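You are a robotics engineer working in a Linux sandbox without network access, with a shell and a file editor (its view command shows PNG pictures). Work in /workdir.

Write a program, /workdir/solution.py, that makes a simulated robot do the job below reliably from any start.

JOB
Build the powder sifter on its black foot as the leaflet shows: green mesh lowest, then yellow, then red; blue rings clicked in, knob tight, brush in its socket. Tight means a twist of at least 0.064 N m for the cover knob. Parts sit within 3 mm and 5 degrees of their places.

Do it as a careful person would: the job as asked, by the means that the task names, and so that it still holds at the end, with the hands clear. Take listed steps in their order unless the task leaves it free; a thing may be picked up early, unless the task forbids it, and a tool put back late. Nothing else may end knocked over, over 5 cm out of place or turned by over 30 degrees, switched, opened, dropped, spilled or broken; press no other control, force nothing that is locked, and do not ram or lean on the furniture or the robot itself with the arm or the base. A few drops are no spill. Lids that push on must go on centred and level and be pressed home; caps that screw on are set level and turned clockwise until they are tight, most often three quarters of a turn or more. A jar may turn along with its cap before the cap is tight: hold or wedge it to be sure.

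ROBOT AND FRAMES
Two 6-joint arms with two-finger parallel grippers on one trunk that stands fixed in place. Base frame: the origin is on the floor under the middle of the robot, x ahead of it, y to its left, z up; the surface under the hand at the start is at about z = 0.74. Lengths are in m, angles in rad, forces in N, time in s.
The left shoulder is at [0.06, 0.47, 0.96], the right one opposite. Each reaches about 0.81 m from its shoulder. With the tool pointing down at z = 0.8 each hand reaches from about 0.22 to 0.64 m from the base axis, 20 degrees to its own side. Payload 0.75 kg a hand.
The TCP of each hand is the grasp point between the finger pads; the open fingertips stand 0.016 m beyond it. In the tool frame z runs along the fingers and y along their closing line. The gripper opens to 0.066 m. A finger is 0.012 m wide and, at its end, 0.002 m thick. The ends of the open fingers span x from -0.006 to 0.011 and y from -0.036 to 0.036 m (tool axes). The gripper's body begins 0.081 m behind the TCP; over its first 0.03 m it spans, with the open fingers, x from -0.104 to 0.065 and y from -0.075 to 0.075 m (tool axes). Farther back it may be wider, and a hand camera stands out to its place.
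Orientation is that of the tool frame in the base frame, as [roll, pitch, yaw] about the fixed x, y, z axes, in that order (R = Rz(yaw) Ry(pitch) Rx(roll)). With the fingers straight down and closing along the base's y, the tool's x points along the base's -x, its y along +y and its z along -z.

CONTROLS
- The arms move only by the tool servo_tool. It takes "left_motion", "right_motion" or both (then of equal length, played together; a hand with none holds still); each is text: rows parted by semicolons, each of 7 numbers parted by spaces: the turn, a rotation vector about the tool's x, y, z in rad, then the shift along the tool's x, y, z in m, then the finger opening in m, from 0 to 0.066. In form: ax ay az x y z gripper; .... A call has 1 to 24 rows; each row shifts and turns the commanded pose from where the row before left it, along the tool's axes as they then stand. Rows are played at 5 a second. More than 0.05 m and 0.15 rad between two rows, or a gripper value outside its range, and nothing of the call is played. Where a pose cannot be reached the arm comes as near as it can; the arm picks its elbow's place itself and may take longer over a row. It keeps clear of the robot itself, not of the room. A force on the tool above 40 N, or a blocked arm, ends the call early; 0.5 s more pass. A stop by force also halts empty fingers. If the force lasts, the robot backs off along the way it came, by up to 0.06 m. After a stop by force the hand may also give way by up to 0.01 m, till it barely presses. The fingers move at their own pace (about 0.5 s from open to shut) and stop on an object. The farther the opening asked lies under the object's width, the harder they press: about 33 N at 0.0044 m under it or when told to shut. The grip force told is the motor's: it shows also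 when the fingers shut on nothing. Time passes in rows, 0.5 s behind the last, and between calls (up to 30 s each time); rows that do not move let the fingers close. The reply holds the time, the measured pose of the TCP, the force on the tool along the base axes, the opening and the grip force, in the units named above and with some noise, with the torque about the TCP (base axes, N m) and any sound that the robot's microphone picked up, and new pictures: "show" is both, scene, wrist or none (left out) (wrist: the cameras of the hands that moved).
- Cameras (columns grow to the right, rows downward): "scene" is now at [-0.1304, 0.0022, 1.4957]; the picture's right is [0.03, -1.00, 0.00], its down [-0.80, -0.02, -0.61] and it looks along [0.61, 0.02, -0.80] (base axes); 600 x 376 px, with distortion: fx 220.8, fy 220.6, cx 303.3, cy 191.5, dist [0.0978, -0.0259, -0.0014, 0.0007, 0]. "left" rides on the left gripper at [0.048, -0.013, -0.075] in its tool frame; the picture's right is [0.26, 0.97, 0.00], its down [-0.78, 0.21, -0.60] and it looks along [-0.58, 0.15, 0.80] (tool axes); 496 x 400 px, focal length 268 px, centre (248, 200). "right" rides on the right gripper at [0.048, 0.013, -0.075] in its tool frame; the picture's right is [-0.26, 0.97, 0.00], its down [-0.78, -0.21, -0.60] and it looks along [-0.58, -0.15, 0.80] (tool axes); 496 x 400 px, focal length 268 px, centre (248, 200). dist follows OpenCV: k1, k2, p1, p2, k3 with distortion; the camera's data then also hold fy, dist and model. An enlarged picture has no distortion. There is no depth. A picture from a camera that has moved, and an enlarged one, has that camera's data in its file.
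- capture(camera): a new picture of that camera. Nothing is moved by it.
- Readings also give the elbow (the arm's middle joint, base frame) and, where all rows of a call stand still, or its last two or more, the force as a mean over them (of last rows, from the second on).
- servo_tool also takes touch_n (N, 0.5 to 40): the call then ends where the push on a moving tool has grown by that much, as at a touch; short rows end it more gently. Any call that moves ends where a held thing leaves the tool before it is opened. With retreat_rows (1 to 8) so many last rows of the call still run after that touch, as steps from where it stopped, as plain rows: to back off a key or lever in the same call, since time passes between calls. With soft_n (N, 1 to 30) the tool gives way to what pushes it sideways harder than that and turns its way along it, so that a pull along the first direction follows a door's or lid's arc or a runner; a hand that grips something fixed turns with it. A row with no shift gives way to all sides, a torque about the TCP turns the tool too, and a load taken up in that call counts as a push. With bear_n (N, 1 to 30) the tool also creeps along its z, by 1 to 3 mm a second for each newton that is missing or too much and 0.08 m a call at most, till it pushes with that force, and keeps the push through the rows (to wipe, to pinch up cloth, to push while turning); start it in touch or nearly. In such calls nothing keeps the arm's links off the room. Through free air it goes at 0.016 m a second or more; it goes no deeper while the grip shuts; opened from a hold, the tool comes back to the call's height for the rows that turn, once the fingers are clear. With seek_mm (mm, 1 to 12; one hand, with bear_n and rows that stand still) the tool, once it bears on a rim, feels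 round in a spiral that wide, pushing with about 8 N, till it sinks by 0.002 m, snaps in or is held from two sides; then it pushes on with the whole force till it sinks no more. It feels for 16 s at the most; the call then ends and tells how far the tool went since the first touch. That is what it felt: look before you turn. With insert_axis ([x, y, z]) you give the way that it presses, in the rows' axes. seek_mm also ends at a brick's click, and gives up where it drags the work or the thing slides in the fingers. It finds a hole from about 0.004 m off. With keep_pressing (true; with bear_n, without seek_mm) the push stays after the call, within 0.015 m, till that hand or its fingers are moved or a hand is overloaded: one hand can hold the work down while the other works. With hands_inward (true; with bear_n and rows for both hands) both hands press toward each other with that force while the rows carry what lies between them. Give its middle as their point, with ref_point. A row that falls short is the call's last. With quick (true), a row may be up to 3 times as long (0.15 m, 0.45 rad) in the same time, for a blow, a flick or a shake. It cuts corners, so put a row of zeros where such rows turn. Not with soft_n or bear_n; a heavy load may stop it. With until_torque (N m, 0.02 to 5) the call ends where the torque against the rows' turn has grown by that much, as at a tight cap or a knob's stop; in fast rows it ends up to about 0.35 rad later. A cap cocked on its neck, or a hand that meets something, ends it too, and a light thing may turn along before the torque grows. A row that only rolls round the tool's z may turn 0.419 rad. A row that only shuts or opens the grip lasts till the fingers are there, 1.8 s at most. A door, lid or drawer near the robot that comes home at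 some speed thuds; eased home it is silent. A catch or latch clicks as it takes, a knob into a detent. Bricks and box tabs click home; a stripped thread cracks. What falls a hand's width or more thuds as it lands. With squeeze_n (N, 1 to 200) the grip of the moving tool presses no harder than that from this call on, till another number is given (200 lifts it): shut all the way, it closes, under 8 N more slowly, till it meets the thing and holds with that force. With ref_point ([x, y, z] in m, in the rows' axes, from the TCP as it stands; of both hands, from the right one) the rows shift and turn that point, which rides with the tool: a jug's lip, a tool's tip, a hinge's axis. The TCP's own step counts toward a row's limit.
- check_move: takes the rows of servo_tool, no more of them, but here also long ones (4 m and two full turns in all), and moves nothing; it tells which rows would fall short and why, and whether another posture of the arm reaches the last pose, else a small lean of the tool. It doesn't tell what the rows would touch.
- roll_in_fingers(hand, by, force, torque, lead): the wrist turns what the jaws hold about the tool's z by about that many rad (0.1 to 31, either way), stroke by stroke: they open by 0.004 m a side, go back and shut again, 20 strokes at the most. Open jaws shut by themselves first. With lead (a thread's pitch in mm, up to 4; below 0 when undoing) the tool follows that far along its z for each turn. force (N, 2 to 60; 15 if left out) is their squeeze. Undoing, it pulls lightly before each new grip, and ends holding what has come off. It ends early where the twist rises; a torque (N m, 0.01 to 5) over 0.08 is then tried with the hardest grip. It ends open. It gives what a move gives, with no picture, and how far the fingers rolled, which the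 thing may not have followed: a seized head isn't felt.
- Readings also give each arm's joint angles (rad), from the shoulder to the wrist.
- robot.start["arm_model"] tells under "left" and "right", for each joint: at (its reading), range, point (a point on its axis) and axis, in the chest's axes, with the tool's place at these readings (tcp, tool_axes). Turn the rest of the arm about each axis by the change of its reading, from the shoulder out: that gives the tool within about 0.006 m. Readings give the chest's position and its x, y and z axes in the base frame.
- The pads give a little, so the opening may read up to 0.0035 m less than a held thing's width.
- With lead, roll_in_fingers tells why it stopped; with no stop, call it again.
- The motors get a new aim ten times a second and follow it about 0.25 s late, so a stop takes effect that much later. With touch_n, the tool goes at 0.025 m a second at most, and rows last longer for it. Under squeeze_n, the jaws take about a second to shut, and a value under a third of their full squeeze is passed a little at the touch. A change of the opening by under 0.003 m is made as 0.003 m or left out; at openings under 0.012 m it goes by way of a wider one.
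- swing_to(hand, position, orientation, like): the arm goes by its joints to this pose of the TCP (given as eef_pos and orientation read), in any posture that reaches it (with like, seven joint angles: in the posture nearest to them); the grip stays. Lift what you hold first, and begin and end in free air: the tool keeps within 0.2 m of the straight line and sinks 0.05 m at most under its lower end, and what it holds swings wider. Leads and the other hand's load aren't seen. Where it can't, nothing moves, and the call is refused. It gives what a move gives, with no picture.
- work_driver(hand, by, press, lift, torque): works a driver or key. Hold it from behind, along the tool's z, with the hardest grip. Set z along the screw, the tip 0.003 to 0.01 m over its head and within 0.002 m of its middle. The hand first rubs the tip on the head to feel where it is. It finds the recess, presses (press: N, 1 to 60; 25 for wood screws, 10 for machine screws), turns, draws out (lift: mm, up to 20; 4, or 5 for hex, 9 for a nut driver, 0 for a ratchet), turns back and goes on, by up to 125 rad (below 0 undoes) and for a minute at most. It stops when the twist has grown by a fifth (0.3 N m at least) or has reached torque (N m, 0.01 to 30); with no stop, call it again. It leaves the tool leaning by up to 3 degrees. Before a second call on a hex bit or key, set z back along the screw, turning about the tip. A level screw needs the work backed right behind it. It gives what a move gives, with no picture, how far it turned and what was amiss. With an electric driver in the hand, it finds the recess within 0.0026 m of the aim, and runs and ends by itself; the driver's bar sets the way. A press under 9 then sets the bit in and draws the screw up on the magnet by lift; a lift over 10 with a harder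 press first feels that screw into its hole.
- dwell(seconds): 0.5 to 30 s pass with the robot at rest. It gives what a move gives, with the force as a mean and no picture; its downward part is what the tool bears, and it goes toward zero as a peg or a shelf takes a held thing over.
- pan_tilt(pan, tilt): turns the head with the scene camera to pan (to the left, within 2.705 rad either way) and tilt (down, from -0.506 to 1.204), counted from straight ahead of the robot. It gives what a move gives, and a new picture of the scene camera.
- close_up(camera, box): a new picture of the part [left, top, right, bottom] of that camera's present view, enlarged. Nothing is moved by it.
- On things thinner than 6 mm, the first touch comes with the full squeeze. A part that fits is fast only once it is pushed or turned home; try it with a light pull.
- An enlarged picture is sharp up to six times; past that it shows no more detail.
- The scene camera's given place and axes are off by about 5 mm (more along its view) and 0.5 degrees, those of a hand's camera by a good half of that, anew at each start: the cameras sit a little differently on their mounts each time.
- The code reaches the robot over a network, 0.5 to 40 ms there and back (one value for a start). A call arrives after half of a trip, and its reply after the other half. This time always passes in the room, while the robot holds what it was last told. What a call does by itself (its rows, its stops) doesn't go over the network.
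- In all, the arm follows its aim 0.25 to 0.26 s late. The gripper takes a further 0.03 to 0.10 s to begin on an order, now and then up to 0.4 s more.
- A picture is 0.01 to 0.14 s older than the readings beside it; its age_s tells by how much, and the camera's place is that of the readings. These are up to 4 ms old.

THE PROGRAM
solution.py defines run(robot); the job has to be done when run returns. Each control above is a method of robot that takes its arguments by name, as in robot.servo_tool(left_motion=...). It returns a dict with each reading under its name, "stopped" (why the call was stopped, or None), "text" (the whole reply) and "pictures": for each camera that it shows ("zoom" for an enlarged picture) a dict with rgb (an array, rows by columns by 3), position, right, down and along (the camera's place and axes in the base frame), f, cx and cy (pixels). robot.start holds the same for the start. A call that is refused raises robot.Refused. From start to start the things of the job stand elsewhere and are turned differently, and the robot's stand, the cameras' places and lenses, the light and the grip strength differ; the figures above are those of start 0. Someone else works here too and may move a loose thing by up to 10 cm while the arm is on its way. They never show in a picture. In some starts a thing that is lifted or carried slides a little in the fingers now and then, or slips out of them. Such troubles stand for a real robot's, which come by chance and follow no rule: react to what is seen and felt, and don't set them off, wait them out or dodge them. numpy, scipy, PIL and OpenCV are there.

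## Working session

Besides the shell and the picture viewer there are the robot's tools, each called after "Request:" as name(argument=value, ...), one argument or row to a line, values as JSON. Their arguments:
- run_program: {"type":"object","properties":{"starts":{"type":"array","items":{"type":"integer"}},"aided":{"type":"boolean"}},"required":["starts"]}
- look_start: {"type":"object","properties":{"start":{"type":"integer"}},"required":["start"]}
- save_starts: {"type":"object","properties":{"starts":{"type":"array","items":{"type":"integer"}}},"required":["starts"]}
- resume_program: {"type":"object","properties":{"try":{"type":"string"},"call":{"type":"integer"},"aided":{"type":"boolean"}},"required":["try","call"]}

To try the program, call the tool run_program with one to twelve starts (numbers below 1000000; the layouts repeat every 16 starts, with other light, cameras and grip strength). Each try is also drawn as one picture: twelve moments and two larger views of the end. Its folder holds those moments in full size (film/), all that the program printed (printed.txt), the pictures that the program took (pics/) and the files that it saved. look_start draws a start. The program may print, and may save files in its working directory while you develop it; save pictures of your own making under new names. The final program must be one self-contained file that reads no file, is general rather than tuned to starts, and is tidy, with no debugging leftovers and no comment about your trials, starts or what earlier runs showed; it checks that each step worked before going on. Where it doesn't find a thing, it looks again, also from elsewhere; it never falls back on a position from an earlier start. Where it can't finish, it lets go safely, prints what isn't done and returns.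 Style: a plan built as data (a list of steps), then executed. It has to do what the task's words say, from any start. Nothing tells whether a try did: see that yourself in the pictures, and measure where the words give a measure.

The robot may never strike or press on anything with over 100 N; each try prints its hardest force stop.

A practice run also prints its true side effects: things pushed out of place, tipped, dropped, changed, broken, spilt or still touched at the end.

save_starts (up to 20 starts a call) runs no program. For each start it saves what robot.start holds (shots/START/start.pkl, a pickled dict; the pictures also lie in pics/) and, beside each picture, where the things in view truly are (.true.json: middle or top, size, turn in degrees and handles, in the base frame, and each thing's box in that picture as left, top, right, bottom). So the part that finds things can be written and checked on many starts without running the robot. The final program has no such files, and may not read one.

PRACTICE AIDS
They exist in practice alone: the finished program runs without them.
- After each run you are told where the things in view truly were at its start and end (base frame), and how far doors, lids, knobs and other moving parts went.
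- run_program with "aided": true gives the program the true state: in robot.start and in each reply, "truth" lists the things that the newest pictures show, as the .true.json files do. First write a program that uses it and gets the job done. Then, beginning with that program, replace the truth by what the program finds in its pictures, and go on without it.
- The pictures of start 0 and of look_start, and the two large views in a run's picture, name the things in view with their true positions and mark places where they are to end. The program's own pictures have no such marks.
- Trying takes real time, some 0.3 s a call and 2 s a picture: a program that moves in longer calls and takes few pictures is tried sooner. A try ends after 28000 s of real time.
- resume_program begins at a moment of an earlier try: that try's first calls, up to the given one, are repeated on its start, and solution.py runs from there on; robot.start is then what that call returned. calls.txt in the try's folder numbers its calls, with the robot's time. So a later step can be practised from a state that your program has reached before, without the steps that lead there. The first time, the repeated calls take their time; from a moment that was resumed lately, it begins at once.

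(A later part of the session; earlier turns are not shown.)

```bash
cd /workdir/dev; wc -l src/*.py; cat src/h_work.py
```

```text
  136 src/a_head.py
  104 src/b_parts.py
  266 src/c_vision.py
  276 src/d_arm.py
  260 src/e_room.py
  109 src/f_survey.py
  301 src/g_place.py
  472 src/h_work.py
   57 src/z_main.py
 1981 total


# -------------------------------------------------------------------- work

class Builder:
    """Carries out the steps, and knows what lies about and what has been built."""

    def __init__(self, robot, plan):
        self.rig = Rig(robot)
        self.arms = list(self.rig.arms.values())
        self.left_to_do = list(plan)
        self.loose, self.built = [], []
        self.hold = None
        self.vacated = []                                       # places on the board that parts were taken from
        self.tried = []                                         # the grips (arm, lean, side) tried in this step
        self.shunned = []                                       # the holds in which its part would not go in
        self.delivered = False                                  # whether the step's part may lie on the stack
        self.disturbed = False                                  # whether the board has to be surveyed anew
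        self.scene_error = np.zeros(3)                          # of the scene camera's given place
        self.watchers = {arm: Eye(arm) for arm in self.arms}    # of a hand that stands back from the stack
        self.carriers = {arm: Eye(arm) for arm in self.arms}    # of a hand that is over it

    def other(self, arm):
        return self.rig.arms[OTHER[arm.side]]

    def topmost(self, shape):
        return [thing for thing in self.built if thing.shape is shape][-1]

    def seat(self, step):
        return self.topmost(step.base).pose.raised(step.seat)

    def marks(self, step):
        return [self.topmost(shape) for shape in step.marks]

    # ------------------------------------------------------------ getting about

    def space(self, without=()):
        return Space([thing for thing in self.built + self.loose if thing not in without], self.built[:1])

    def space_at_seat(self, step):
        """The free space for a hand at the step's seat; its grips suit what lies under that."""
        under = [thing for thing in self.built if thing.shape is not SOCKET and step.shape is not BRUSH]
        return self.space(under + [thing for thing in self.loose if self.beneath(thing)])

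    def beneath(self, thing):
        return [part for part in self.built if norm((thing.pose.p - part.pose.p)[:2]) < part.shape.radius]

    def space_at(self, thing):
        """The free space for a hand that takes the thing from the board, or off the stack."""
        return self.space([thing] + self.beneath(thing))

    def body(self, arm):
        return self.hold.body() if self.hold and self.hold.arm is arm else hand_points(arm.width)

    def park(self, arm):
        if norm(arm.pose.p - parking_pose(arm).p) > 0.04:
            self.swing(arm, parking_pose(arm))

    def swing(self, arm, goal):
        for stop in route(arm, arm.against_sag(goal), self.body(arm), self.space()):
            arm.swing(*stop)

    def travel(self, arm, goal, make_room=True):
        """Swings to the goal, after parking the other arm if it is in the way."""
        other, body = self.other(arm), self.body(arm)
        way = poses_along(arm, route(arm, arm.against_sag(goal), body, self.space()))
        if make_room and min(distance_between(pose.out(body), other.pose.out(self.body(other))) for pose in way) < 0.06:
            self.park(other)
        try:
            self.swing(arm, goal)
        except Refusal:
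            self.park(other)
            self.park(arm)
            self.swing(arm, goal)

    def post(self, arm, target, others):
        """Brings a hand to where it watches the target, clear of those points."""
        self.travel(arm, best_post(arm, target, self.space(), others), make_room=False)
        if arm.opening != WIDE:
            arm.grip(WIDE, 2)
        return self.watchers[arm]

    # ------------------------------------------------------------------ finding

    def missing(self):
        """The kinds of the parts that are still needed, but have not been found."""
        known = [thing.kind for thing in self.loose + ([self.hold.thing] if self.hold else [])]
        return list((Counter(step.kind for step in self.left_to_do) - Counter(known)).elements())

    def overview(self):
        for arm in self.arms:
            self.park(arm)
        view = self.rig.panorama()
        view.pose = view.pose.shifted(-self.scene_error)
        return view

    def get_bearings(self):
        """Finds the foot and the parts with the scene camera, and ties their places to what the hands see."""
        view = self.overview()
        for arm in self.arms:
            self.rig.measure_mount(arm)
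        self.built = search(view, [(FOOT, None)], [])
        if not self.built:
            raise Setback('the foot is not to be seen')
        foot = self.built[0]
        sight = foot.pose.p - view.pose.p
        nearer = sight * (BOARD - foot.pose.p[2]) / sight[2]
        foot.pose, view.pose = Pose(foot.pose.p + nearer), view.pose.shifted(nearer)
        self.loose = survey(view, self.missing(), self.built)
        errors, sockets = [], []
        for arm in self.arms:
            eye = self.post(arm, foot.middle, self.other(arm).pose.out(hand_points(WIDE)))
            eye.anchor = HERE
            eye.settle_on([foot], [], 0.05)
            errors.append((foot.pose.p - eye.anchor.into(foot.pose.p)) * [1, 1, 0])
            socket = Thing(SOCKET, foot.pose.shifted(SOCKET_ON_FOOT))
            sockets.append(find(SOCKET, socket.pose, eye.look(0.02, socket), 0.02, 0.1 * DEG, as_hiders([foot])))
            self.park(arm)
        way = sum((found.pose.p - foot.pose.p) * found.score ** 4 for found in sockets)
        log('socket', [(s.pose.p - foot.pose.p) * 1e3 for s in sockets], [s.score for s in sockets], 'errors', errors)  #DBG
        self.built.append(Thing(SOCKET, foot.pose.shifted(about(2, azimuth_of(-way)) @ SOCKET_ON_FOOT)))
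        error = np.mean(errors, axis=0)
        self.scene_error += error - nearer
        for thing in self.built + self.loose:
            thing.pose = thing.pose.shifted(-error)
        for eye in self.watchers.values():
            eye.anchor = eye.anchor.shifted(-error)

    def look_for(self, kind):
        """Surveys the board anew, and then with the hands' cameras till a part of the kind is found."""
        view = self.overview()
        self.loose = [thing for thing in self.loose if self.delivered and self.beneath(thing)]
        self.loose += survey(view, self.missing(), self.built)
        self.disturbed = False
        for arm in self.arms:
            for lookout in lookouts(arm, self.built[0].pose.p):
                if any(thing.kind == kind for thing in self.loose):
                    return
                self.travel(arm, lookout)
                self.loose += search(self.rig.look(arm.side), [kind], self.built + self.loose)
        if not any(thing.kind == kind for thing in self.loose):
            raise Setback('the %s is nowhere to be seen' % kind[0].name)

    def sight(self, arm, shape, guess, reach, tilt):
        """Where the hand's own camera finds a part, by that hand's readings."""
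        found = find(shape, guess, self.rig.look(arm.side, around(guess, shape.radius + reach, 0, shape.height)), reach, tilt)
        if found.score < 0.36:
            raise Lost('the %s is not where it was' % shape.name)
        return found.pose

    # ------------------------------------------------------------------ picking

    def best_put(self, step, arm, lean, side):
        cost, put = best_put(arm, step.shape, self.seat(step), step.depth + HOVER, lean, side, self.space_at_seat(step))
        cost += 0.7 * self.tried.count((arm, lean, side))
        return cost + 3 * sum(hold.arm is arm and hold.lean >= lean for hold in self.shunned), put

    def carries(self, step, things):
        """The ways to take one of the things to the seat in one hand: cost, thing, arm and grasp."""
        ways = [(np.inf, None, None, None)]
        for arm in self.arms:
            for lean, side in step.grips:
                cost = self.best_put(step, arm, lean, side)[0]
                cost += 1.5 * lean + (0.8 if side * arm.model.shoulder[1] < 0 else 0)
                for thing in things if cost < np.inf else ():
                    more, grasp = best_pick(arm, thing, lean, side, self.space_at(thing))
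                    ways.append((cost + more, thing, arm, grasp))
        return ways

    def free_spots(self, thing):
        """Poses on the board, near the foot or where parts have lain, at which there is room for the thing."""
        spots = self.built[0].pose.p + [(x, y, 0) for x in (-0.14, -0.08, -0.02, 0.04) for y in np.arange(-5, 6) * 0.05]
        spots = np.vstack([spots, *self.vacated])
        gaps = self.space([thing]).gaps(spots) - thing.shape.bulk[:, 0].max()
        return [Pose(spot) for spot, gap in zip(spots, gaps) if gap > min(0.02, gaps.max() - 0.005)]

    def relay_spot(self, step, thing, arm, grasp):
        """The best spot to set the thing down on for a better carry: cost of both moves, pose and grasp."""
        space, options = self.space([thing]), [(np.inf, None, None)]
        onward = [(hand, lean, side, self.best_put(step, hand, lean, side)[0]) for hand in self.arms for lean, side in step.grips]
        onward = sorted((way for way in onward if way[3] < np.inf), key=lambda way: way[3] + 1.5 * way[1])[:3]
        for spot in self.free_spots(thing):
            cost, put = best_put(arm, step.shape, spot, HOVER, grasp.lean, grasp.side, space)
            if cost < np.inf:
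                ways = [more + best_pick(hand, Thing(step.shape, spot), lean, side, space)[0] for hand, lean, side, more in onward]
                options.append((cost + min(ways + [30]), spot, put))
        return min(options, key=lambda option: option[0])

    def choose(self, step):
        """The thing, arm and grasp to begin with, and whether they take it all the way to its seat."""
        things = [thing for thing in self.loose if thing.kind == step.kind]
        things = [thing for thing in things if self.beneath(thing)] or things
        cost, *direct = min(self.carries(step, things), key=lambda way: way[0])
        log('choice', cost)  #DBG
        if cost < 4.5 or (cost < np.inf and step.shape is BRUSH):
            return (*direct, True)
        picks = [(*best_pick(arm, thing, lean, side, self.space_at(thing)), thing, arm)
                 for thing in things for arm in self.arms for lean, side in step.grips]
        picks = sorted((pick for pick in picks if pick[0] < np.inf), key=lambda pick: pick[0] + 3 * abs(pick[1].lean - 22 * DEG))
        for more, grasp, thing, arm in picks[:4] if step.shape is not BRUSH else ():
            if more + self.relay_spot(step, thing, arm, grasp)[0] + 2 < cost:
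                return thing, arm, grasp, False
        if cost == np.inf:
            raise Lost('there is no way to take the %s' % step.name)
        return (*direct, True)

    def fetch(self, step):
        """Takes a part for the step in a grip that suits its seat, by way of the board if need be."""
        for _ in range(5):
            if self.disturbed or not any(thing.kind == step.kind for thing in self.loose):
                self.look_for(step.kind)
            thing, arm, grasp, direct = self.choose(step)
            log('plan', arm.side, 'lean %.0f' % (grasp.lean / DEG), thing.pose.p, direct)  #DBG
            self.tried.append((arm, grasp.lean, grasp.side))
            self.travel(arm, best_view(arm, thing, thing.pose * grasp.tool, self.space()))
            if arm.opening != thing.shape.opening:
                arm.grip(thing.shape.opening)
            before = thing.pose
            thing.pose = self.sight(arm, thing.shape, before, 0.03, (12 if thing.shape is SWEEPER else 5) * DEG)
            cost, grasp = best_pick(arm, thing, grasp.lean, grasp.side, self.space_at(thing), as_it_stands=True)
            if cost == np.inf or norm(thing.pose.axis - before.axis) > 8 * DEG:
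                continue
            self.pick(arm, thing, grasp)
            if direct:
                return
            self.put_aside(step)
        raise Setback('the %s could not be brought into a good grip' % step.name)

    def pick(self, arm, thing, grasp):
        """Brings the fingers over the thing, lowers them, grips and lifts."""
        shape, part = thing.shape, thing.pose
        gap = 0.015 if shape is BRUSH else max(shape.height - shape.pinch_height, 0.008) + 0.012
        self.swing(arm, (part * grasp.tool).shifted((gap + 0.018) * part.axis))
        over = arm.against_sag((part * grasp.tool).shifted(gap * part.axis))
        for _ in range(4):
            arm.come_down_to(over, part.axis)
            part = self.sight(arm, shape, part, 0.01, 2 * DEG)
            wanted = (part * grasp.tool).shifted(gap * part.axis)
            miss = wanted.p - arm.pose.p
            log('   miss', miss * 1e3, 'q', arm.joints)  #DBG
            if norm(np.cross(miss, part.axis)) < 1.6 * MM:
                break
            over = arm.aim.turned(rotvec(wanted.R @ arm.pose.R.T), arm.aim.p).shifted(miss)
        for left in (5 * MM, 0):
            miss = (part * grasp.tool).p - arm.pose.p
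            down = min(miss @ part.axis + left, -0.1 * MM)
            arm.glide(arm.aim.shifted(down * part.axis + 0.5 * (miss - (miss @ part.axis) * part.axis)), step=0.005)
            if left:
                part = self.sight(arm, shape, part, 0.006, 1 * DEG)
        log('   at grasp', part.R.T @ (arm.pose.p - (part * grasp.tool).p) * 1e3, arm.read('wrist_force'))  #DBG
        arm.grip(0.0, 4)
        log('   width', arm.width)  #DBG
        if not max(0.6 * shape.thickness - 2.5 * MM, 0.5 * MM) < arm.width < shape.thickness + 3 * MM:
            arm.grip(shape.opening)
            raise Lost('the %s was missed' % shape.name)
        self.hold, self.delivered = Hold(arm, thing, grasp), False
        self.loose.remove(thing)
        self.vacated.append(np.append(thing.pose.p[:2], BOARD))
        arm.rise(UP * (0.045 if shape is BRUSH else 0.03))
        self.hold.check()

    def put_aside(self, step):
        """Sets the held part down on the board, where it is easy to take again."""
        hold = self.hold
        arm, thing = hold.arm, hold.thing
        cost, spot, put = self.relay_spot(step, thing, arm, hold)
        if cost == np.inf:
            raise Setback('there is no room to set the %s down' % step.name)
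        tool = spot * put.tool
        self.travel(arm, tool.shifted(0.045 * UP))
        hold.check()
        arm.come_down_to(arm.against_sag(tool.shifted(0.02 * UP)))
        arm.follow(arm.line(arm.aim, arm.aim.shifted(-0.035 * UP), 0.004), touch_n=4)
        log('   aside', (arm.pose.p - tool.p) * 1e3, arm.read('wrist_force'))  #DBG
        thing.pose = Pose(np.append(hold.pose.p[:2], BOARD))
        self.loose.append(thing)
        self.delivered = False
        self.let_go(0.0)

    def let_go(self, depth):
        arm, shape = self.hold.arm, self.hold.shape
        arm.grip(shape.thickness + 12 * MM)
        self.hold = None
        if shape is BRUSH:
            arm.glide(arm.aim.shifted(0.015 * UP).raised(-0.05), step=0.012)
        else:
            arm.rise(UP * (shape.height - shape.pinch_height + depth + 0.012))

    # ------------------------------------------------------------------ building

    def watch(self, arm, step, others):
        """Posts a hand where its camera sees the step's seat, clear of those points, and ties it to the stack."""
        watcher = self.post(arm, self.seat(step).p + UP * (step.depth + 0.5 * step.shape.middle), others)
        watcher.settle_on(self.marks(step), self.built)
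        return watcher

    def place(self, step):
        """Brings the held part over its seat and fits it, while the other hand watches; returns that hand's eye."""
        hold, seat = self.hold, self.seat(step)
        arm, own = hold.arm, self.carriers[hold.arm]
        cost, put = self.best_put(step, arm, hold.lean, hold.side)
        if cost == np.inf:
            raise Setback('the %s is not held so that it reaches its seat' % step.name)
        hover = seat.raised(step.depth + HOVER) * put.tool
        body = hand_points(step.shape.thickness)
        taken = np.vstack([pose.out(body) for pose in (seat * put.tool, hover, waiting_pose(hover))])
        bias = own.anchor.into(hover.p) - hover.p
        self.travel(arm, waiting_pose(hover).shifted(bias))
        hold.check()
        watcher = self.watch(self.other(arm), step, taken)
        hold.check()
        self.delivered = True
        self.swing(arm, waiting_pose(hover).shifted(bias))
        arm.swing(arm.against_sag(hover.shifted(bias)))
        placing = Placing(step, self.topmost(step.base), self.marks(step), self.built, hold, watcher, own)
        placing.lower()
        if step.clicks:
            self.click_in(placing)
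        else:
            self.let_go(step.depth)
        self.swing(arm, waiting_pose(hover))
        return watcher

    def click_in(self, placing):
        """Presses a ring home with the holding hand on one side and the other hand's fingertips opposite."""
        arm, seat, height = placing.arm, placing.seat, placing.height
        other, eye = self.other(arm), placing.watcher
        rests = {arm: placing.shift(UP * (1.5 * MM - height))}
        tool = placing.own.anchor * arm.pose
        inward = azimuth_of(tool.out(TIP) - seat.p)
        spot = RING.height * UP - 49.5 * MM * heading(inward)
        press = best_press(other, seat.p + spot, inward, self.space(self.built), tool.out(hand_points(arm.width)))
        post, hover = other.aim, (eye.anchor.inverse() * press).shifted(0.022 * UP)
        other.swing(other.against_sag(hover.raised(-0.07)))
        other.glide(other.against_sag(hover), step=0.02, opening=0.0)
        ring = eye.anchor.inverse() * seat.raised(height)
        for attempt in range(4):
            ring = self.sight(other, RING.in_fingers(seat.inverse() * tool, arm.width), ring, 0.02, 3 * DEG)
            miss = ring.out(spot) - other.pose.out(HEEL)
            log('   presser miss', miss * 1e3)  #DBG
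            if attempt and norm(np.cross(miss, ring.axis)) < 2 * MM:
                break
            other.come_down_to(other.aim.shifted(miss + 0.008 * ring.axis))
            miss = -0.008 * ring.axis
        rests[other] = other.aim.shifted(miss + (1.5 * MM - height) * UP)
        self.rig.move({hand: [hand.aim.towards(rest, share) for share in (0.4, 0.7, 0.9, 1)] for hand, rest in rests.items()})
        for force in (4, 7, 9, 11, 13, 15):
            aims = {hand: hand.pressing(rest, force) for hand, rest in rests.items()}
            self.rig.move({hand: [hand.aim.towards(aim, 0.5), aim, aim, aim] for hand, aim in aims.items()})
            log('   press', force, *[(h.side, h.pose.p * 1e3, h.read('wrist_force')) for h in rests])  #DBG
            if self.clicked():
                break
        self.rig.move({hand: [hand.aim.towards(rest, share) for share in (0.5, 1, 1)] for hand, rest in rests.items()})
        if self.clicked():
            self.let_go(placing.step.depth)
        other.rise(0.015 * UP)
        other.glide(other.aim.raised(-0.07), step=0.025, opening=WIDE)
        other.swing(post)
        if not self.clicked():
            raise Setback('the ring did not click')

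    def clicked(self):
        """Whether a snap has been heard since the last part was added."""
        return self.rig.snaps > 0

    def inspect(self, step, watcher):
        """Where the watcher sees the step's part on the stack; None if it doesn't."""
        placed = Thing(step.shape, self.seat(step), step.colour)
        for reach, tilt in ((0.008, 3 * DEG), (0.03, 10 * DEG)):
            found = find(step.shape, placed.pose, watcher.look(reach + 2 * MM, placed), reach, tilt, as_hiders(self.built))
            log('SEATED', step.shape.name, (found.pose.p - placed.pose.p) * 1e3, found.pose.axis[:2] / DEG, found.score)  #DBG
            if found.score > 0.4 and found.pose.p[2] > placed.pose.p[2] - 5 * MM:
                return found.pose
        return None

    def confirm(self, step, watcher=None):
        """Whether the part sits in its place, seen from both sides if need be; if it doesn't, it counts as loose."""
        self.loose = [thing for thing in self.loose if thing.kind != step.kind or not self.beneath(thing)]
        seen = watcher and self.inspect(step, watcher)
        for arm in self.arms:
            if not (seen and step.sits(seen, self.seat(step))):
                self.park(self.other(arm))
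                seen = self.inspect(step, self.watch(arm, step, self.other(arm).pose.out(hand_points(WIDE)))) or seen
        if seen and step.sits(seen, self.seat(step)) and (self.clicked() or not step.clicks):
            return True
        if seen:
            self.loose.append(Thing(step.shape, seen, step.colour))
        self.delivered, self.disturbed = bool(seen), not seen
        return False

    def stack_offset(self, top):
        """How far the part on top stands off the foot's axis, by the crossed sights of both hands."""
        foot, weights, pulls = self.built[0], np.zeros((3, 3)), np.zeros(3)
        for arm in self.arms:
            self.park(self.other(arm))
            eye = self.post(arm, foot.pose.p + 0.07 * UP, self.other(arm).pose.out(hand_points(WIDE)))
            eye.settle_on([foot], self.built)
            found = find(top.shape, top.pose, eye.look(0.014, top), 0.012, 0.5 * DEG, as_hiders(self.built))
            log('   OFFSET', arm.side, (found.pose.p - top.pose.p) * 1e3, found.score, eye.place)  #DBG
            if found.score > 0.36:
                sight = unit(top.pose.p - eye.place)
                weight = np.eye(3) - 0.98 * np.outer(sight, sight)
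                weights, pulls = weights + weight, pulls + weight @ (found.pose.p - top.pose.p)
        return np.linalg.solve(weights + 0.03 * np.eye(3), pulls) * [1, 1, 0]

    def tighten(self, step):
        """Screws the knob down till it is tight."""
        seat = self.seat(step)
        offset = self.stack_offset(Thing(KNOB, seat.raised(step.left)))
        log('OFFSET', offset * 1e3)  #DBG
        arm = min(self.arms, key=lambda arm: norm(arm.model.shoulder - seat.p))
        self.park(self.other(arm))
        knob = self.carriers[arm].anchor.inverse() * seat.raised(step.left)
        tools = best_stroke(arm, knob, self.space_at_seat(step))
        log('stroke', arm.side, len(tools), 'lean %.0f' % (180 - tools[0].tilt / DEG))  #DBG
        self.travel(arm, (knob * tools[len(tools) // 2]).shifted(0.04 * UP))
        screwing = Screwing(arm, knob, step, tools)
        screwing.approach()
        for _ in range(3):
            if screwing.rehearse() < 1.5 * MM:
                break
        screwing.run_down(offset)
        arm.rise(0.04 * UP)

    # ---------------------------------------------------------------- the steps

    def add(self, step):
        """Adds the step's part to the stack; after a setback it takes up the work where that stands."""
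        if self.hold or not (self.delivered and self.confirm(step)):
            if not self.hold:
                self.fetch(step)
            if not self.confirm(step, self.place(step)):
                raise Setback('the %s does not sit right' % step.name)
        if step.screws:
            self.tighten(step)
        self.built.append(Thing(step.shape, self.seat(step), step.colour))
        self.left_to_do.remove(step)
        self.delivered, self.tried, self.shunned, self.rig.snaps = False, [], [], 0

    def free_hands(self):
        """Opens a hand that has no part to carry, and lifts both off what they may touch."""
        if self.hold and not self.hold.firm:
            self.hold, self.disturbed = None, True
        for arm in self.arms:
            if arm.opening == 0 and not (self.hold and self.hold.arm is arm):
                arm.grip(min(arm.width + 14 * MM, WIDE), 2, squeeze_n=200)
            if arm.aim and self.space().clearance(arm.pose, self.body(arm)) < 0.02:
                arm.back_off()

    def persist(self, action, *step):
        """Tries the action till it works.  A part that won't go in is taken anew, and a lost one is looked for."""
        for attempt in range(ATTEMPTS):
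            try:
                if attempt:
                    self.free_hands()
                if attempt and attempt % 2 == 0 and self.hold and self.hold.thing.shape is not BRUSH:
                    self.shunned.append(self.hold)
                    self.put_aside(*step)
                return action(*step)
            except Setback as setback:
                log('SETBACK', setback)  #DBG
                self.disturbed |= isinstance(setback, Lost)
                trouble = setback
        raise trouble

    def stand_down(self):
        """Sets down what is still held, and takes the hands away."""
        self.free_hands()
        if self.hold:
            self.put_aside(self.left_to_do[0])
        for arm in self.arms:
            self.park(arm)
```

```bash
cd /workdir/dev; cat src/g_place.py
```

```text
# ----------------------------------------------------------------- placing

class Hold:
    """A thing in a hand."""

    def __init__(self, arm, thing, grasp):
        self.arm, self.thing = arm, thing
        self.lean, self.side = grasp.lean, grasp.side
        tool = Grasp(thing.shape, 0, grasp.lean, grasp.side).tool
        self.shape = thing.shape.in_fingers(tool, max(arm.width, thing.shape.thickness - MM))
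        self.nominal = self.offset = tool.inverse()      # the part in the tool's frame: as meant, and as seen

    @property
    def pose(self):
        return self.arm.pose * self.offset

    @property
    def firm(self):
        return self.arm.width > 0.5 * MM

    def check(self):
        if not self.firm:
            raise Setback('the %s has slipped out' % self.shape.name)

    def body(self):
        rings = [around(self.offset, radius, top, top) for radius, top in self.shape.bulk]
        return np.vstack([hand_points(self.arm.width), around(self.offset, self.shape.radius), *rings])

    def measure(self, view, tool):
        """Finds a small part between the fingers in the view of their own camera."""
        shape, view = self.thing.shape, view.within(tool * self.nominal)
        found = fit(shape, HERE, [view], np.array([3, 0.7, 3]) * MM, np.array([1.5, 6]) * DEG)
        if found.score < 0.42:
            found = find(shape, HERE, view, 0.015, np.array([3, 12]) * DEG)
        if found.score < 0.42:
            raise Setback('the %s is not seen in the fingers' % shape.name)
        self.offset = self.nominal * found.pose


def as_hiders(things):
    return [(thing.shape, thing.pose) for thing in things]


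class Eye:
    """A hand's camera, whose pictures an anchor ties to marks: parts of the stack that they show."""

    def __init__(self, arm):
        self.arm = arm
        self.anchor = HERE                      # from that hand's readings to the room

    @property
    def place(self):
        return (self.anchor * self.arm.pose * self.arm.mount).p

    def look(self, margin, *things):
        points = [around(thing.pose, thing.shape.radius + margin, -margin, thing.shape.height + margin) for thing in things]
        return self.arm.rig.look(self.arm.side, np.vstack(points), self.anchor)

    def tie(self, view, mark, reach, tilt, stack):
        """Moves the anchor so that the mark is in its place; returns the view, moved with it."""
        hiders = as_hiders(thing for thing in stack if thing is not mark)
        found = find(mark.shape, mark.pose, view, reach, 0.1 * DEG if mark.shape.small else tilt, hiders)
        if found.score < 0.32:
            raise Setback('the %s is not seen in its place' % mark.shape.name)
        error = Pose.standing(found.pose.p, found.pose.axis) * mark.pose.inverse()
        self.anchor = error.inverse() * self.anchor
        return view.within(error)

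    def settle_on(self, marks, stack, reach=0.035):
        """Ties the anchor to the first mark, roughly and then finely, and then to the others."""
        for mark, reach, tilt in [(marks[0], reach, 4 * DEG), (marks[0], 0.006, DEG)] + [(mark, 0.014, 0) for mark in marks[1:]]:
            self.tie(self.look(reach, mark), mark, reach, tilt, stack)


class Placing:
    """A held part on its way to its seat, seen by the other hand's camera and, if small, by its own too."""

    def __init__(self, step, base, marks, stack, hold, watcher, own):
        self.step, self.base, self.marks, self.stack = step, base, marks, stack
        self.hold, self.arm, self.watcher, self.own = hold, hold.arm, watcher, own
        self.seen = None

    @property
    def seat(self):
        return self.base.pose.raised(self.step.seat)

    @property
    def held(self):
        return Thing(self.hold.shape, self.own.anchor * self.hold.pose)

    @property
    def height(self):
        return self.seen.p[2] - self.seat.p[2]

    def see(self):
        """Finds the held part anew; returns the way from it to its seat."""
        self.hold.check()
        ranges = ((0.006, 2 * DEG), (0.03, 6 * DEG))[self.seen is None:]
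        ways = [self.see_twofold] * self.hold.shape.small + [self.see_from_aside]
        for way, (reach, tilt) in product(ways, ranges):
            try:
                self.seen = way(reach, tilt)
            except Setback as setback:
                log('   no sight', way.__name__, setback)  #DBG
                continue
            log('   gap', (self.seat.p - self.seen.p) * 1e3, 'tilt', self.seen.axis[:2] / DEG, self.arm.read('wrist_force'), 'w %.1f' % (self.arm.width * 1e3))  #DBG
            return self.seat.p - self.seen.p
        raise Setback('the %s is not seen in the fingers' % self.step.name)

    def aside(self, reach, tilt):
        held = self.held
        return find(held.shape, held.pose, self.watcher.look(reach + 2 * MM, held), reach, tilt, as_hiders(self.stack))

    def see_from_aside(self, reach, tilt):
        """Finds the part with the watching camera alone, and corrects the holding hand's place by it."""
        found = self.aside(reach, tilt)
        if found.score < 0.3:
            raise Setback('the %s is not seen' % self.step.name)
        tool = found.pose * self.hold.offset.inverse()
        self.own.anchor = self.own.anchor.shifted(tool.p - (self.own.anchor * self.arm.pose).p)
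        self.hold.offset = (self.own.anchor * self.arm.pose).inverse() * found.pose
        return found.pose

    def see_twofold(self, reach, tilt):
        """Finds the part and the marks with the holding hand's camera, and crosses its sight with the watcher's."""
        own, base = self.own, self.base
        view = own.look(reach, *self.marks, self.held)
        self.hold.measure(view, own.anchor * self.arm.pose)
        view.blinds.append((self.hold.thing.shape, self.held.pose))
        for mark in self.marks:
            view = own.tie(view, mark, max(reach, 0.012 * mark.shape.small), tilt, self.stack)
        if base not in self.marks:
            hiders = as_hiders(thing for thing in self.stack if thing is not base)
            found = fit(base.shape, base.pose, [view], np.array([1, 1, 0.2]) * MM, 0.1 * DEG, hiders)
            base.pose = base.pose.shifted((found.pose.p - base.pose.p) * [1, 1, 0] * (0.6 if found.score > 0.4 else 0))
        near, far = self.held.pose, self.aside(0.008, 2 * DEG)
        if far.score > 0.42:
            sights = unit(near.p - np.array([own.place, self.watcher.place]))
            first, second = (np.eye(3) - 0.96 * np.outer(sight, sight) for sight in sights)
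            log('   twofold', (far.pose.p - near.p) * 1e3, (far.pose.axis - near.axis)[:2] / DEG)  #DBG
            own.anchor = own.anchor.shifted(np.linalg.solve(first + second, second @ (far.pose.p - near.p)))
        return self.held.pose

    def shift(self, by):
        """The aim shifted by a vector of the room."""
        return self.arm.aim.shifted(by @ self.own.anchor.R)

    def line_up(self):
        """Brings the part level and true just over its first touch."""
        step = self.step
        for attempt in range(10):
            miss = self.see() + UP * (step.depth + (4 if attempt else 10) * MM)
            level = self.seen.tilt < step.slant * (1 + 0.05 * attempt)
            if attempt and level and norm(miss[:2]) < step.play * (1 + 0.1 * attempt) and self.height > step.depth:
                return
            gain = 1.0 if attempt < 2 else 0.7
            aim = self.shift(gain * miss + UP * step.shape.radius * max(np.sin(self.seen.tilt) - 0.1, 0))
            righting = swing_between(self.seen.axis, UP) @ self.own.anchor.R
            steady = attempt > 1 and self.seen.tilt < 0.6 * step.slant
            self.arm.come_down_to(aim.turned(righting * (0 if steady else gain), (aim * self.hold.offset).p))
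        raise Setback('the %s would not line up' % step.name)

    def sink(self, height):
        """Lowers the part to about that height over its seat; tells whether it went there, and stayed level."""
        for _ in range(3):
            before = self.height
            self.arm.glide(self.shift((self.seat.p - self.seen.p) * [0.5, 0.5, 1] + UP * height), step=0.003)
            self.see()
            if self.height < height + 1.2 * MM or self.height > before - 0.5 * MM or self.seen.tilt > 2.5 * self.step.slant:
                break
        return self.height < height + 2 * MM and self.seen.tilt < 2.5 * self.step.slant

    def ease_on(self):
        """Edges a knob that has caught on its stud to the middle; lifted, it might take the cover along."""
        for _ in range(10):
            if self.height < self.step.left + 2.2 * MM:
                return True
            self.arm.glide(self.shift(unit((self.seat.p - self.seen.p) * [1, 1, 0]) * 1.3 * MM - 0.2 * MM * UP))
            self.see()
        return False

    def lower(self):
        """Lowers the part till little is left of its way, and begins anew if it catches at its first touch."""
        step = self.step
        for _ in range(4):
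            self.line_up()
            entered = self.sink(step.depth - 4 * MM)
            if self.ease_on() if step.screws else entered:
                if self.height > step.left + 1.5 * MM:
                    self.sink(step.left)
                return
            self.arm.rise(UP * max(step.depth + 0.012 - self.height, 0.005))
        raise Setback('the %s catches on the %s' % (step.name, self.base.shape.name))


class Screwing:
    """Turns the knob home.  A leaning wrist can't roll it, so the whole hand goes round it, stroke by stroke."""
    LIGHT, FIRM = 6, 14     # N, pushes that keep the cover from turning along: on the way down, and at the end
    SQUEEZE = 25            # N
    TIGHT = 0.064           # N m

    def __init__(self, arm, knob, step, tools):
        self.arm, self.seat, self.tools = arm, step.seat, tools
        self.knob, self.height = knob, step.left    # its pose by the arm's readings, and its height over its seat
        self.poses = [knob * tool for tool in tools]
        joints = np.array([arm.model.joints(pose) for pose in self.poses])
        self.leads = np.tanh(np.gradient(joints, axis=0) / 0.008) * 0.62 * Arm.FRICTION

    def aims(self, sense):
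        """The aims for the stroke, forward or back, which lead each joint by its friction."""
        joints = [self.arm.solve(pose) for pose in self.poses]
        return [self.arm.model.forward(q - self.arm.sag(q) + sense * lead) for q, lead in zip(joints, self.leads)]

    def see(self, reach=0.008):
        """Finds the cover, and the knob on its axis."""
        guess = self.knob.raised(-self.seat - self.height)
        view = self.arm.rig.look(self.arm.side, around(guess, COVER.radius + reach, 0, 0.05))
        cover = find(COVER, guess, view, reach, 2 * DEG + 2 * reach, [(KNOB, self.knob)])
        knob = fit(KNOB, cover.pose.raised(self.seat + self.height), [view], np.array([0.5, 0.5, 2]) * MM, 0.1 * DEG)
        log('   knob on cover', (cover.pose.into(knob.pose.p) - [0, 0, self.seat]) * 1e3, 'scores %.2f %.2f' % (cover.score, knob.score))  #DBG
        if min(cover.score, knob.score) < 0.33:
            raise Setback('the knob is not seen on the cover')
        self.knob = Pose.standing(knob.pose.p, cover.pose.axis)
        self.height = cover.pose.into(knob.pose.p)[2] - self.seat

    def go(self, aims):
        if self.arm.follow(aims):
            raise Setback('the %s arm was stopped at the knob' % self.arm.side)

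    def approach(self):
        """Comes down from over the knob with wide open fingers, and goes to the stroke's beginning."""
        middle = len(self.tools) // 2
        self.arm.grip(0.056, 2)
        self.see(0.03)
        self.see()
        self.poses = [self.knob.raised(0.01) * tool for tool in self.tools]
        self.arm.glide(self.aims(-1)[middle], step=0.012)
        self.go(self.aims(-1)[middle::-1])

    def rehearse(self):
        """Goes through a stroke with open fingers, and corrects its poses by what is seen; returns the worst miss."""
        aims, stations = self.aims(1), range(1, len(self.tools))
        reached, knobs = [], []
        for index in stations:
            self.go([aims[index]])
            reached.append(self.arm.pose)
            if index % 3 == 1 or index == stations[-1]:
                self.see()
                knobs.append((index, *self.knob.p, *self.knob.axis))
        indices, *columns = np.transpose(knobs)
        worst = 0
        for index, pose in zip(stations, reached):
            knob = np.array([np.interp(index, indices, column) for column in columns])
            wanted = Pose.standing(knob[:3], knob[3:]) * self.tools[index]
            miss, twist = wanted.p - pose.p, rotvec(wanted.R @ pose.R.T) * [1, 1, 0]
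            log('   station', index, 'K', knob[:3] * 1e3, knob[3:5] / DEG, 'miss', miss * 1e3, twist / DEG)  #DBG
            self.poses[index] = self.poses[index].turned(twist, self.poses[index].p).shifted(miss)
            worst = max(worst, norm(miss))
        self.poses[0] = self.poses[1] * self.tools[1].inverse() * self.tools[0]
        self.go(self.aims(-1)[::-1])
        return worst

    def stroke(self, push, trim):
        """Grips, turns while pushing down and leaning by trim, lets go and looks; returns the twist that was read."""
        arm, aims, before = self.arm, self.aims(1), self.height
        pressed = [arm.pressing(aim.shifted(trim), push) for aim in aims]
        self.go(aims[:2])
        arm.grip(0.0, 1, squeeze_n=self.SQUEEZE)
        if abs(arm.width - KNOB.thickness) > 5 * MM:
            raise Setback('the knob is not between the fingers')
        self.go([aims[1].towards(pressed[1], 0.6)] + pressed[2:])
        twist = arm.read('ft_torque') @ self.knob.axis
        log('   turned w %.1f' % (arm.width * 1e3), 'twist %.3f' % twist, arm.read('ft_torque'), arm.read('wrist_force'), 'lag', (arm.pose.p - (self.knob * self.tools[-1]).p) * 1e3, rotvec(arm.pose.R @ (self.knob * self.tools[-1]).R.T) / DEG)  #DBG
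        self.go([aims[-1].shifted(trim)])
        arm.grip(KNOB.thickness + 14 * MM, 1, squeeze_n=200)
        self.see()
        self.poses = [pose.shifted(UP * (self.height - before)) for pose in self.poses]
        self.go(self.aims(-1)[::-1])
        return twist

    def run_down(self, offset):
        """Strokes till the knob sinks no more under a firm push, and eases the stack back by its offset meanwhile."""
        home, trim = self.knob.p - offset, np.zeros(3)
        half_turn = int(np.ceil(np.pi / norm(rotvec(self.tools[2].R @ self.tools[-1].R.T))))       # in strokes
        heights, pushes, twists, idle = [self.height], [self.LIGHT], [], 0
        for _ in range(24 * half_turn):
            twists.append(self.stroke(pushes[-1], trim))
            heights.append(self.height)
            drift = (self.knob.p - home) * [1, 1, 0]
            log('STROKE', len(twists), 'push', pushes[-1], 'height %.2f twist %.3f' % (self.height * 1e3, twists[-1]), 'drift', drift * 1e3, 'trim', trim * 1e3)  #DBG
            trim = np.clip(trim - 0.35 * drift, -4 * MM, 4 * MM)
            sinks = len(twists) < half_turn or heights[-1 - half_turn] - self.height > 0.2 * MM
            down = self.height < 0.6 * MM
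            idle += down and not sinks and self.LIGHT not in pushes[-half_turn:]
            tight = np.mean(twists[-2:]) - np.percentile(twists, 40) > self.TIGHT
            if idle > 5 or (idle > 1 and tight and norm(drift) < 1.2 * MM):
                return
            pushes.append(self.LIGHT if sinks and not down else self.FIRM)
        raise Setback('the knob does not go down')
```

```bash
cd /workdir/dev; cat src/a_head.py src/b_parts.py src/z_main.py
```

```text
"""Builds the powder sifter on its foot, part by part, as the leaflet shows.

Every part is a solid of revolution, so its pose is found by fitting its rims
to the edges in a picture.  One hand carries a part while the camera of the
other watches it against the stack.  Lengths are in m and angles in rad, but
for the part drawings, which are in mm.
"""
import copy
from collections import Counter
from functools import cached_property
from itertools import cycle, product

import cv2
import numpy as np
from scipy.spatial import ConvexHull
from scipy.spatial.distance import cdist
from scipy.spatial.transform import Rotation

MM = 0.001
DEG = np.pi / 180
UP = np.array([0.0, 0.0, 1.0])
BOARD = 0.752           # height of the board that the parts lie on
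TABLE = 0.740
LEAFLET = (0.16, 0.32)  # how far behind the foot's middle the leaflet stands, and how far to the sides at most
WIDE = 0.066            # widest opening of the fingers
ATTEMPTS = 8            # at each step
OTHER = {'left': 'right', 'right': 'left'}


class Setback(Exception):
    """A move or a check did not turn out as it should."""


class Refusal(Setback):
    """The robot refused a call, and has not moved."""


class Lost(Setback):
    """A part is not where it was thought to be."""


# ---------------------------------------------------------------- geometry

def norm(v):
    return float(np.linalg.norm(v))


def unit(v):
    v = np.asarray(v, float)
    return v / (np.linalg.norm(v, axis=-1, keepdims=True) + 1e-12)


def turn(rotvec):
    return Rotation.from_rotvec(np.asarray(rotvec, float)).as_matrix()


def rotvec(matrix):
    return Rotation.from_matrix(matrix).as_rotvec()


def swing_between(a, b):
    """The shortest turn that takes the direction a to b, as a rotation vector."""
    c = np.cross(a, b)
    return unit(c) * np.arctan2(norm(c), np.dot(a, b))


def heading(azimuth):
    return np.array([np.cos(azimuth), np.sin(azimuth), 0.0])


def azimuth_of(v):
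    return float(np.arctan2(v[1], v[0]))


def wrap(angle):
    return (angle + np.pi) % (2 * np.pi) - np.pi


def about(axis, angle):
    c, s = np.cos(angle), np.sin(angle)
    i, j = (axis + 1) % 3, (axis + 2) % 3
    m = np.eye(3)
    m[i, i], m[i, j], m[j, i], m[j, j] = c, -s, s, c
    return m


def tool_axes(azimuth, lean):
    """Axes of a tool that closes level and leans from straight down towards the azimuth."""
    return about(2, azimuth) @ about(1, -lean) @ np.diag([-1.0, 1.0, -1.0])


class Pose:
    """A place p and axes R.  For a part, p is the middle of its underside and z its axis."""

    def __init__(self, p, R=None):
        self.p = np.array(p, float)
        self.R = np.eye(3) if R is None else np.array(R, float)

    @classmethod
    def standing(cls, p, axis):
        return cls(p, turn(swing_between(UP, unit(axis))))

    @property
    def axis(self):
        return self.R[:, 2]

    @property
    def tilt(self):
        return float(np.arccos(np.clip(self.R[2, 2], -1, 1)))

    def __mul__(self, other):
        return Pose(self.out(other.p), self.R @ other.R)

    def inverse(self):
        return Pose(-self.p @ self.R, self.R.T)

    def out(self, points):
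        return np.asarray(points) @ self.R.T + self.p

    def into(self, points):
        return (np.asarray(points) - self.p) @ self.R

    def shifted(self, by):
        return Pose(self.p + by, self.R)

    def raised(self, by):
        return self.shifted(self.axis * by)

    def turned(self, by, centre):
        m = turn(by)
        return Pose(centre + m @ (self.p - centre), m @ self.R)

    def towards(self, other, share):
        return Pose(self.p + share * (other.p - self.p),
                    self.R @ turn(share * rotvec(self.R.T @ other.R)))

# ------------------------------------------------------------------- parts

class Shape:
    """The drawing of a round part, in mm above its underside.

    tubes (inner radius, outer radius, low, high) are its bulk, rims (radius, height) the circles
    that show as edges, and walls (radius, low, high) the cylinders whose sides show.  pinch tells
    how it is taken: the radius of the pinched wall (0 for a pin or hub), the height of the
    fingertips and the thickness between them.  spokes (radius, height) bound what else stands out.
    """

    def __init__(self, name, tubes, rims=(), walls=(), middle=None, pinch=(0, 0, 0), spokes=(), lines=()):
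        self.name = name
        self.tubes = np.reshape(tubes, (-1, 4)) * MM
        self.rims = np.reshape(rims, (-1, 2)) * MM
        self.walls = np.reshape(walls, (-1, 3)) * MM
        self.lines = np.reshape(lines, (-1, 2, 3)) * MM
        self.bulk = np.vstack([self.tubes[:, [1, 3]], np.reshape(spokes, (-1, 2)) * MM])
        self.radius, self.height = self.tubes[:, [1, 3]].max(0, initial=0)
        self.middle = self.height if middle is None else middle * MM
        self.pinch_radius, self.pinch_height, self.thickness = np.array(pinch) * MM
        self.opening = self.thickness + 22 * MM
        self.small = bool(self.radius < 30 * MM)
        self.hulls = []

    def in_fingers(self, tool, opening):
        """This shape with the fingers of a tool at that pose in its frame, which hide some of it."""
        both = copy.copy(self)
        for side in (-1, 1):
            corners = np.vstack([finger_edges(opening, side, back) for back in (0, 40, 72)])
            both.hulls = both.hulls + [ConvexHull(tool.out(corners)).equations - [0, 0, 0, 0.8 * MM]]
        return both


FOOT = Shape('foot', [(0, 61.5, 0, 12), (51, 58, 12, 21)],
             [(58, 22.3), (52.7, 22.7), (50.8, 20.4), (62, 11.7), (61.3, 0), (58.1, 14.4)], [(62, 1, 11)])
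SOCKET = Shape('socket', [(7.5, 12.6, 0, 26)],
               [(12.25, 26.5), (9.4, 26.6), (7.4, 24.4), (12.6, 0), (12.65, 26)], [(12.6, 1, 25)])
PAN = Shape('pan', [(48, 50, 2, 36), (0, 48, 0, 3)], [(50, 36), (47.95, 36), (50, 2)], [(50, 3, 35)],
            pinch=(49, 24, 2))
FRAME = Shape('frame', [(47.5, 50, 25, 37), (43, 50, 7, 25), (43, 46.5, 0, 7)],
              [(50, 37), (47.75, 37), (43, 25), (47, 25), (43, 0), (50, 7)], [(50, 8, 36)], pinch=(46.5, 19.5, 7))
MESH = Shape('mesh', [(38.2, 46.5, 0, 4), (0, 12, 0, 4), (0, 5.9, 4, 22)],
             [(46.5, 4), (38.2, 4), (12, 4), (4.3, 22), (5.9, 20.5), (46.5, 0.8)], [(5.9, 5, 20)],
             middle=4, pinch=(0, 11.5, 11.8))
RING = Shape('ring', [(47.5, 51.5, 11.6, 19.3), (43, 51.5, 7.3, 11.6), (43, 46.5, 0, 7.3)],
             [(51.5, 19.3), (48, 19.3), (43, 11.55), (46.9, 11.6), (43, 0), (51.5, 7.3)], [(51.5, 8, 19)],
             pinch=(47.2, 9.5, 8.5))
SWEEPER = Shape('sweeper', [(6.6, 11, 0, 14)], [(11, 13.6), (7.6, 14), (6.6, 12.9), (10.9, -0.2)], [(11, 5, 13)],
                pinch=(0, 9, 22), spokes=[(37, 5)])
COVER = Shape('cover', [(0, 51, 6, 10), (0, 20, 10, 12), (43, 46.5, 0, 6), (0, 8, 10, 23), (0, 3, 23, 34)],
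              [(51, 10), (51, 6), (8, 13), (8, 23), (2, 34)], [(8, 14, 22), (2.9, 24, 33)],
              middle=10, pinch=(0, 18, 16))
KNOB = Shape('knob', [(0, 12.4, 0, 14), (0, 10, 14, 18)], [(10.05, 18), (12.6, 13.9), (12.65, 0)], [(12.6, 1, 13)],
             pinch=(0, 8, 25))
BRUSH = Shape('brush', [(0, 6.5, 1, 70), (0, 7.5, 70, 88), (0, 8, 88, 119)],
              [(7.5, 70.3), (7.5, 88), (8.5, 119), (5, 0)], [(6.6, 26, 68), (7.6, 72, 86)],
              middle=70, pinch=(0, 50, 13), spokes=[(14, 25), (12, 119)])

SOCKET_ON_FOOT = np.array([-86, 0, 17]) * MM
NOTHING = Shape('nothing', [])
HERE = Pose(np.zeros(3))
TIP = np.array([3.7, 0, 16]) * MM       # between the fingertips, in the tool's frame
HEEL = np.array([8.5, 0, 16]) * MM      # their lowest edge when the tool leans


def finger_edges(opening, side, back):
    """Points on the four long edges of a finger, that many mm behind its tip, in the tool's frame."""
    across = np.array([(-1.1, -0.1), (8.5, -0.1), (8.6, 2.05), (-1.1, 2.0)])
    slopes = np.array([(-0.357, 0.097), (0.207, 0.097), (0.207, 0.422), (-0.357, 0.3)])
    x, y = (across + back * slopes).T
    return np.column_stack([x, side * (y + opening / MM / 2), np.full(4, 16.0 - back)]) * MM


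def fingertips(opening):
    """The edges by which the fingertips show to their own camera."""
    lines = []
    for side in (-1, 1):
        tip, near, far = (finger_edges(opening, side, back) for back in (0, 20, 30))
        lines += [(tip[0], far[0]), (tip[0], tip[1]), (tip[2], near[2])]
    return Shape('fingertips', [], middle=16, lines=np.array(lines) / MM)


def hand_points(opening):
    """Points that span the hand with its cameras, in the tool's frame."""
    points = [finger_edges(opening, side, back) for side in (-1, 1) for back in (0, 10, 22, 36, 52, 70)]
    for box in ([(-35, 35), (-75, 75), (-111, -81)], [(35, 65), (-28, 28), (-105, -68)],
                [(-104, -50), (-25, 25), (-150, -84)], [(-40, 40), (-40, 40), (-220, -130)]):
        ticks = [np.linspace(low, high, int((high - low) / 30) + 2) for low, high in box]
        points.append(np.stack(np.meshgrid(*ticks), -1).reshape(-1, 3) * MM)
    return np.vstack(points)


class Grasp:
    """A tool's pose in the frame of a part.  A wall is pinched on that side of the tool's heading."""

    def __init__(self, shape, azimuth, lean, side):
        self.azimuth, self.lean, self.side = azimuth, lean, side
        R = tool_axes(azimuth, lean)
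        ahead, aside = 2 * MM * np.tan(lean), 0.0
        if shape.pinch_radius:
            ahead = 0.35 * (shape.height - shape.pinch_height + 3 * MM) * np.tan(lean + 12 * DEG)
            aside = side * np.sqrt(shape.pinch_radius ** 2 - ahead ** 2)
        self.tool = Pose(ahead * heading(azimuth) + aside * R[:, 1] + shape.pinch_height * UP - R @ TIP, R)


# -------------------------------------------------------------------- plan

class Step:
    """One part to add, with lengths in mm.

    seat is the height of its underside over that of its base, depth the way from first touch down
    to the seat, play how far off the middle it may be lowered, and left the way left as it is let go.
    The cameras take their bearings from the marks, which are the base if none are named.
    """

    def __init__(self, shape, base, seat, depth, play, left=1.5, colour=None, marks=(), clicks=False, screws=False,
                 least_lean=0):
        self.shape, self.base, self.colour, self.marks = shape, base, colour, marks or (base,)
        self.seat, self.depth, self.play, self.left = seat * MM, depth * MM, play * MM, left * MM
        self.clicks, self.screws = clicks, screws
        self.slant = (2.5 if shape.small else 1.3) * DEG
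        self.grips = list(product(LEANS[LEANS >= least_lean * DEG], (-1, 1) if shape.pinch_radius else (0,)))
        self.kind = (shape, colour)
        self.name = ' '.join(filter(None, (colour, shape.name)))

    def sits(self, pose, seat):
        """Whether a part seen at the pose is in its seat; one that screws on need only be on its thread."""
        x, y, z = pose.p - seat.p
        highest = (8 if self.screws else 3.5 if self.shape.small else 2.5) * MM
        return np.hypot(x, y) < 6 * MM and -4 * MM < z < highest and pose.tilt < 1.8 * self.slant


def sieve(colour, base, seat):
    return [Step(FRAME, base, seat, 7, 0.9),
            Step(MESH, FRAME, 25, 12, 0.7, colour=colour),
            Step(RING, FRAME, 29.7, 7.3, 0.8, left=2.5, clicks=True),
            Step(SWEEPER, MESH, 4, 18, 1.2, left=7, marks=(RING,))]


PLAN = [Step(PAN, FOOT, 14.4, 8.3, 1.0),
        *sieve('green', PAN, 29), *sieve('yellow', RING, 12.3), *sieve('red', RING, 12.3),
        Step(COVER, RING, 13.3, 6, 0.9),
        Step(KNOB, COVER, 23, 11, 0.9, left=6, screws=True),
        Step(BRUSH, SOCKET, -2.5, 29, 1.1, left=6, marks=(FOOT, SOCKET), least_lean=29)]


def run(robot):
    builder = Builder(robot, PLAN)
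    try:
        builder.persist(builder.get_bearings)
        for step in PLAN:
            log('STEP', step.name)  #DBG
            builder.persist(builder.add, step)
        print('The sifter is built.')
    except Setback as setback:
        print('Stopped, as %s. Not done: %s.' % (setback, ', '.join(step.name for step in builder.left_to_do)))
    try:
        builder.persist(builder.stand_down)
    except Setback as setback:
        print('The hands could not be taken away, as %s.' % setback)
```

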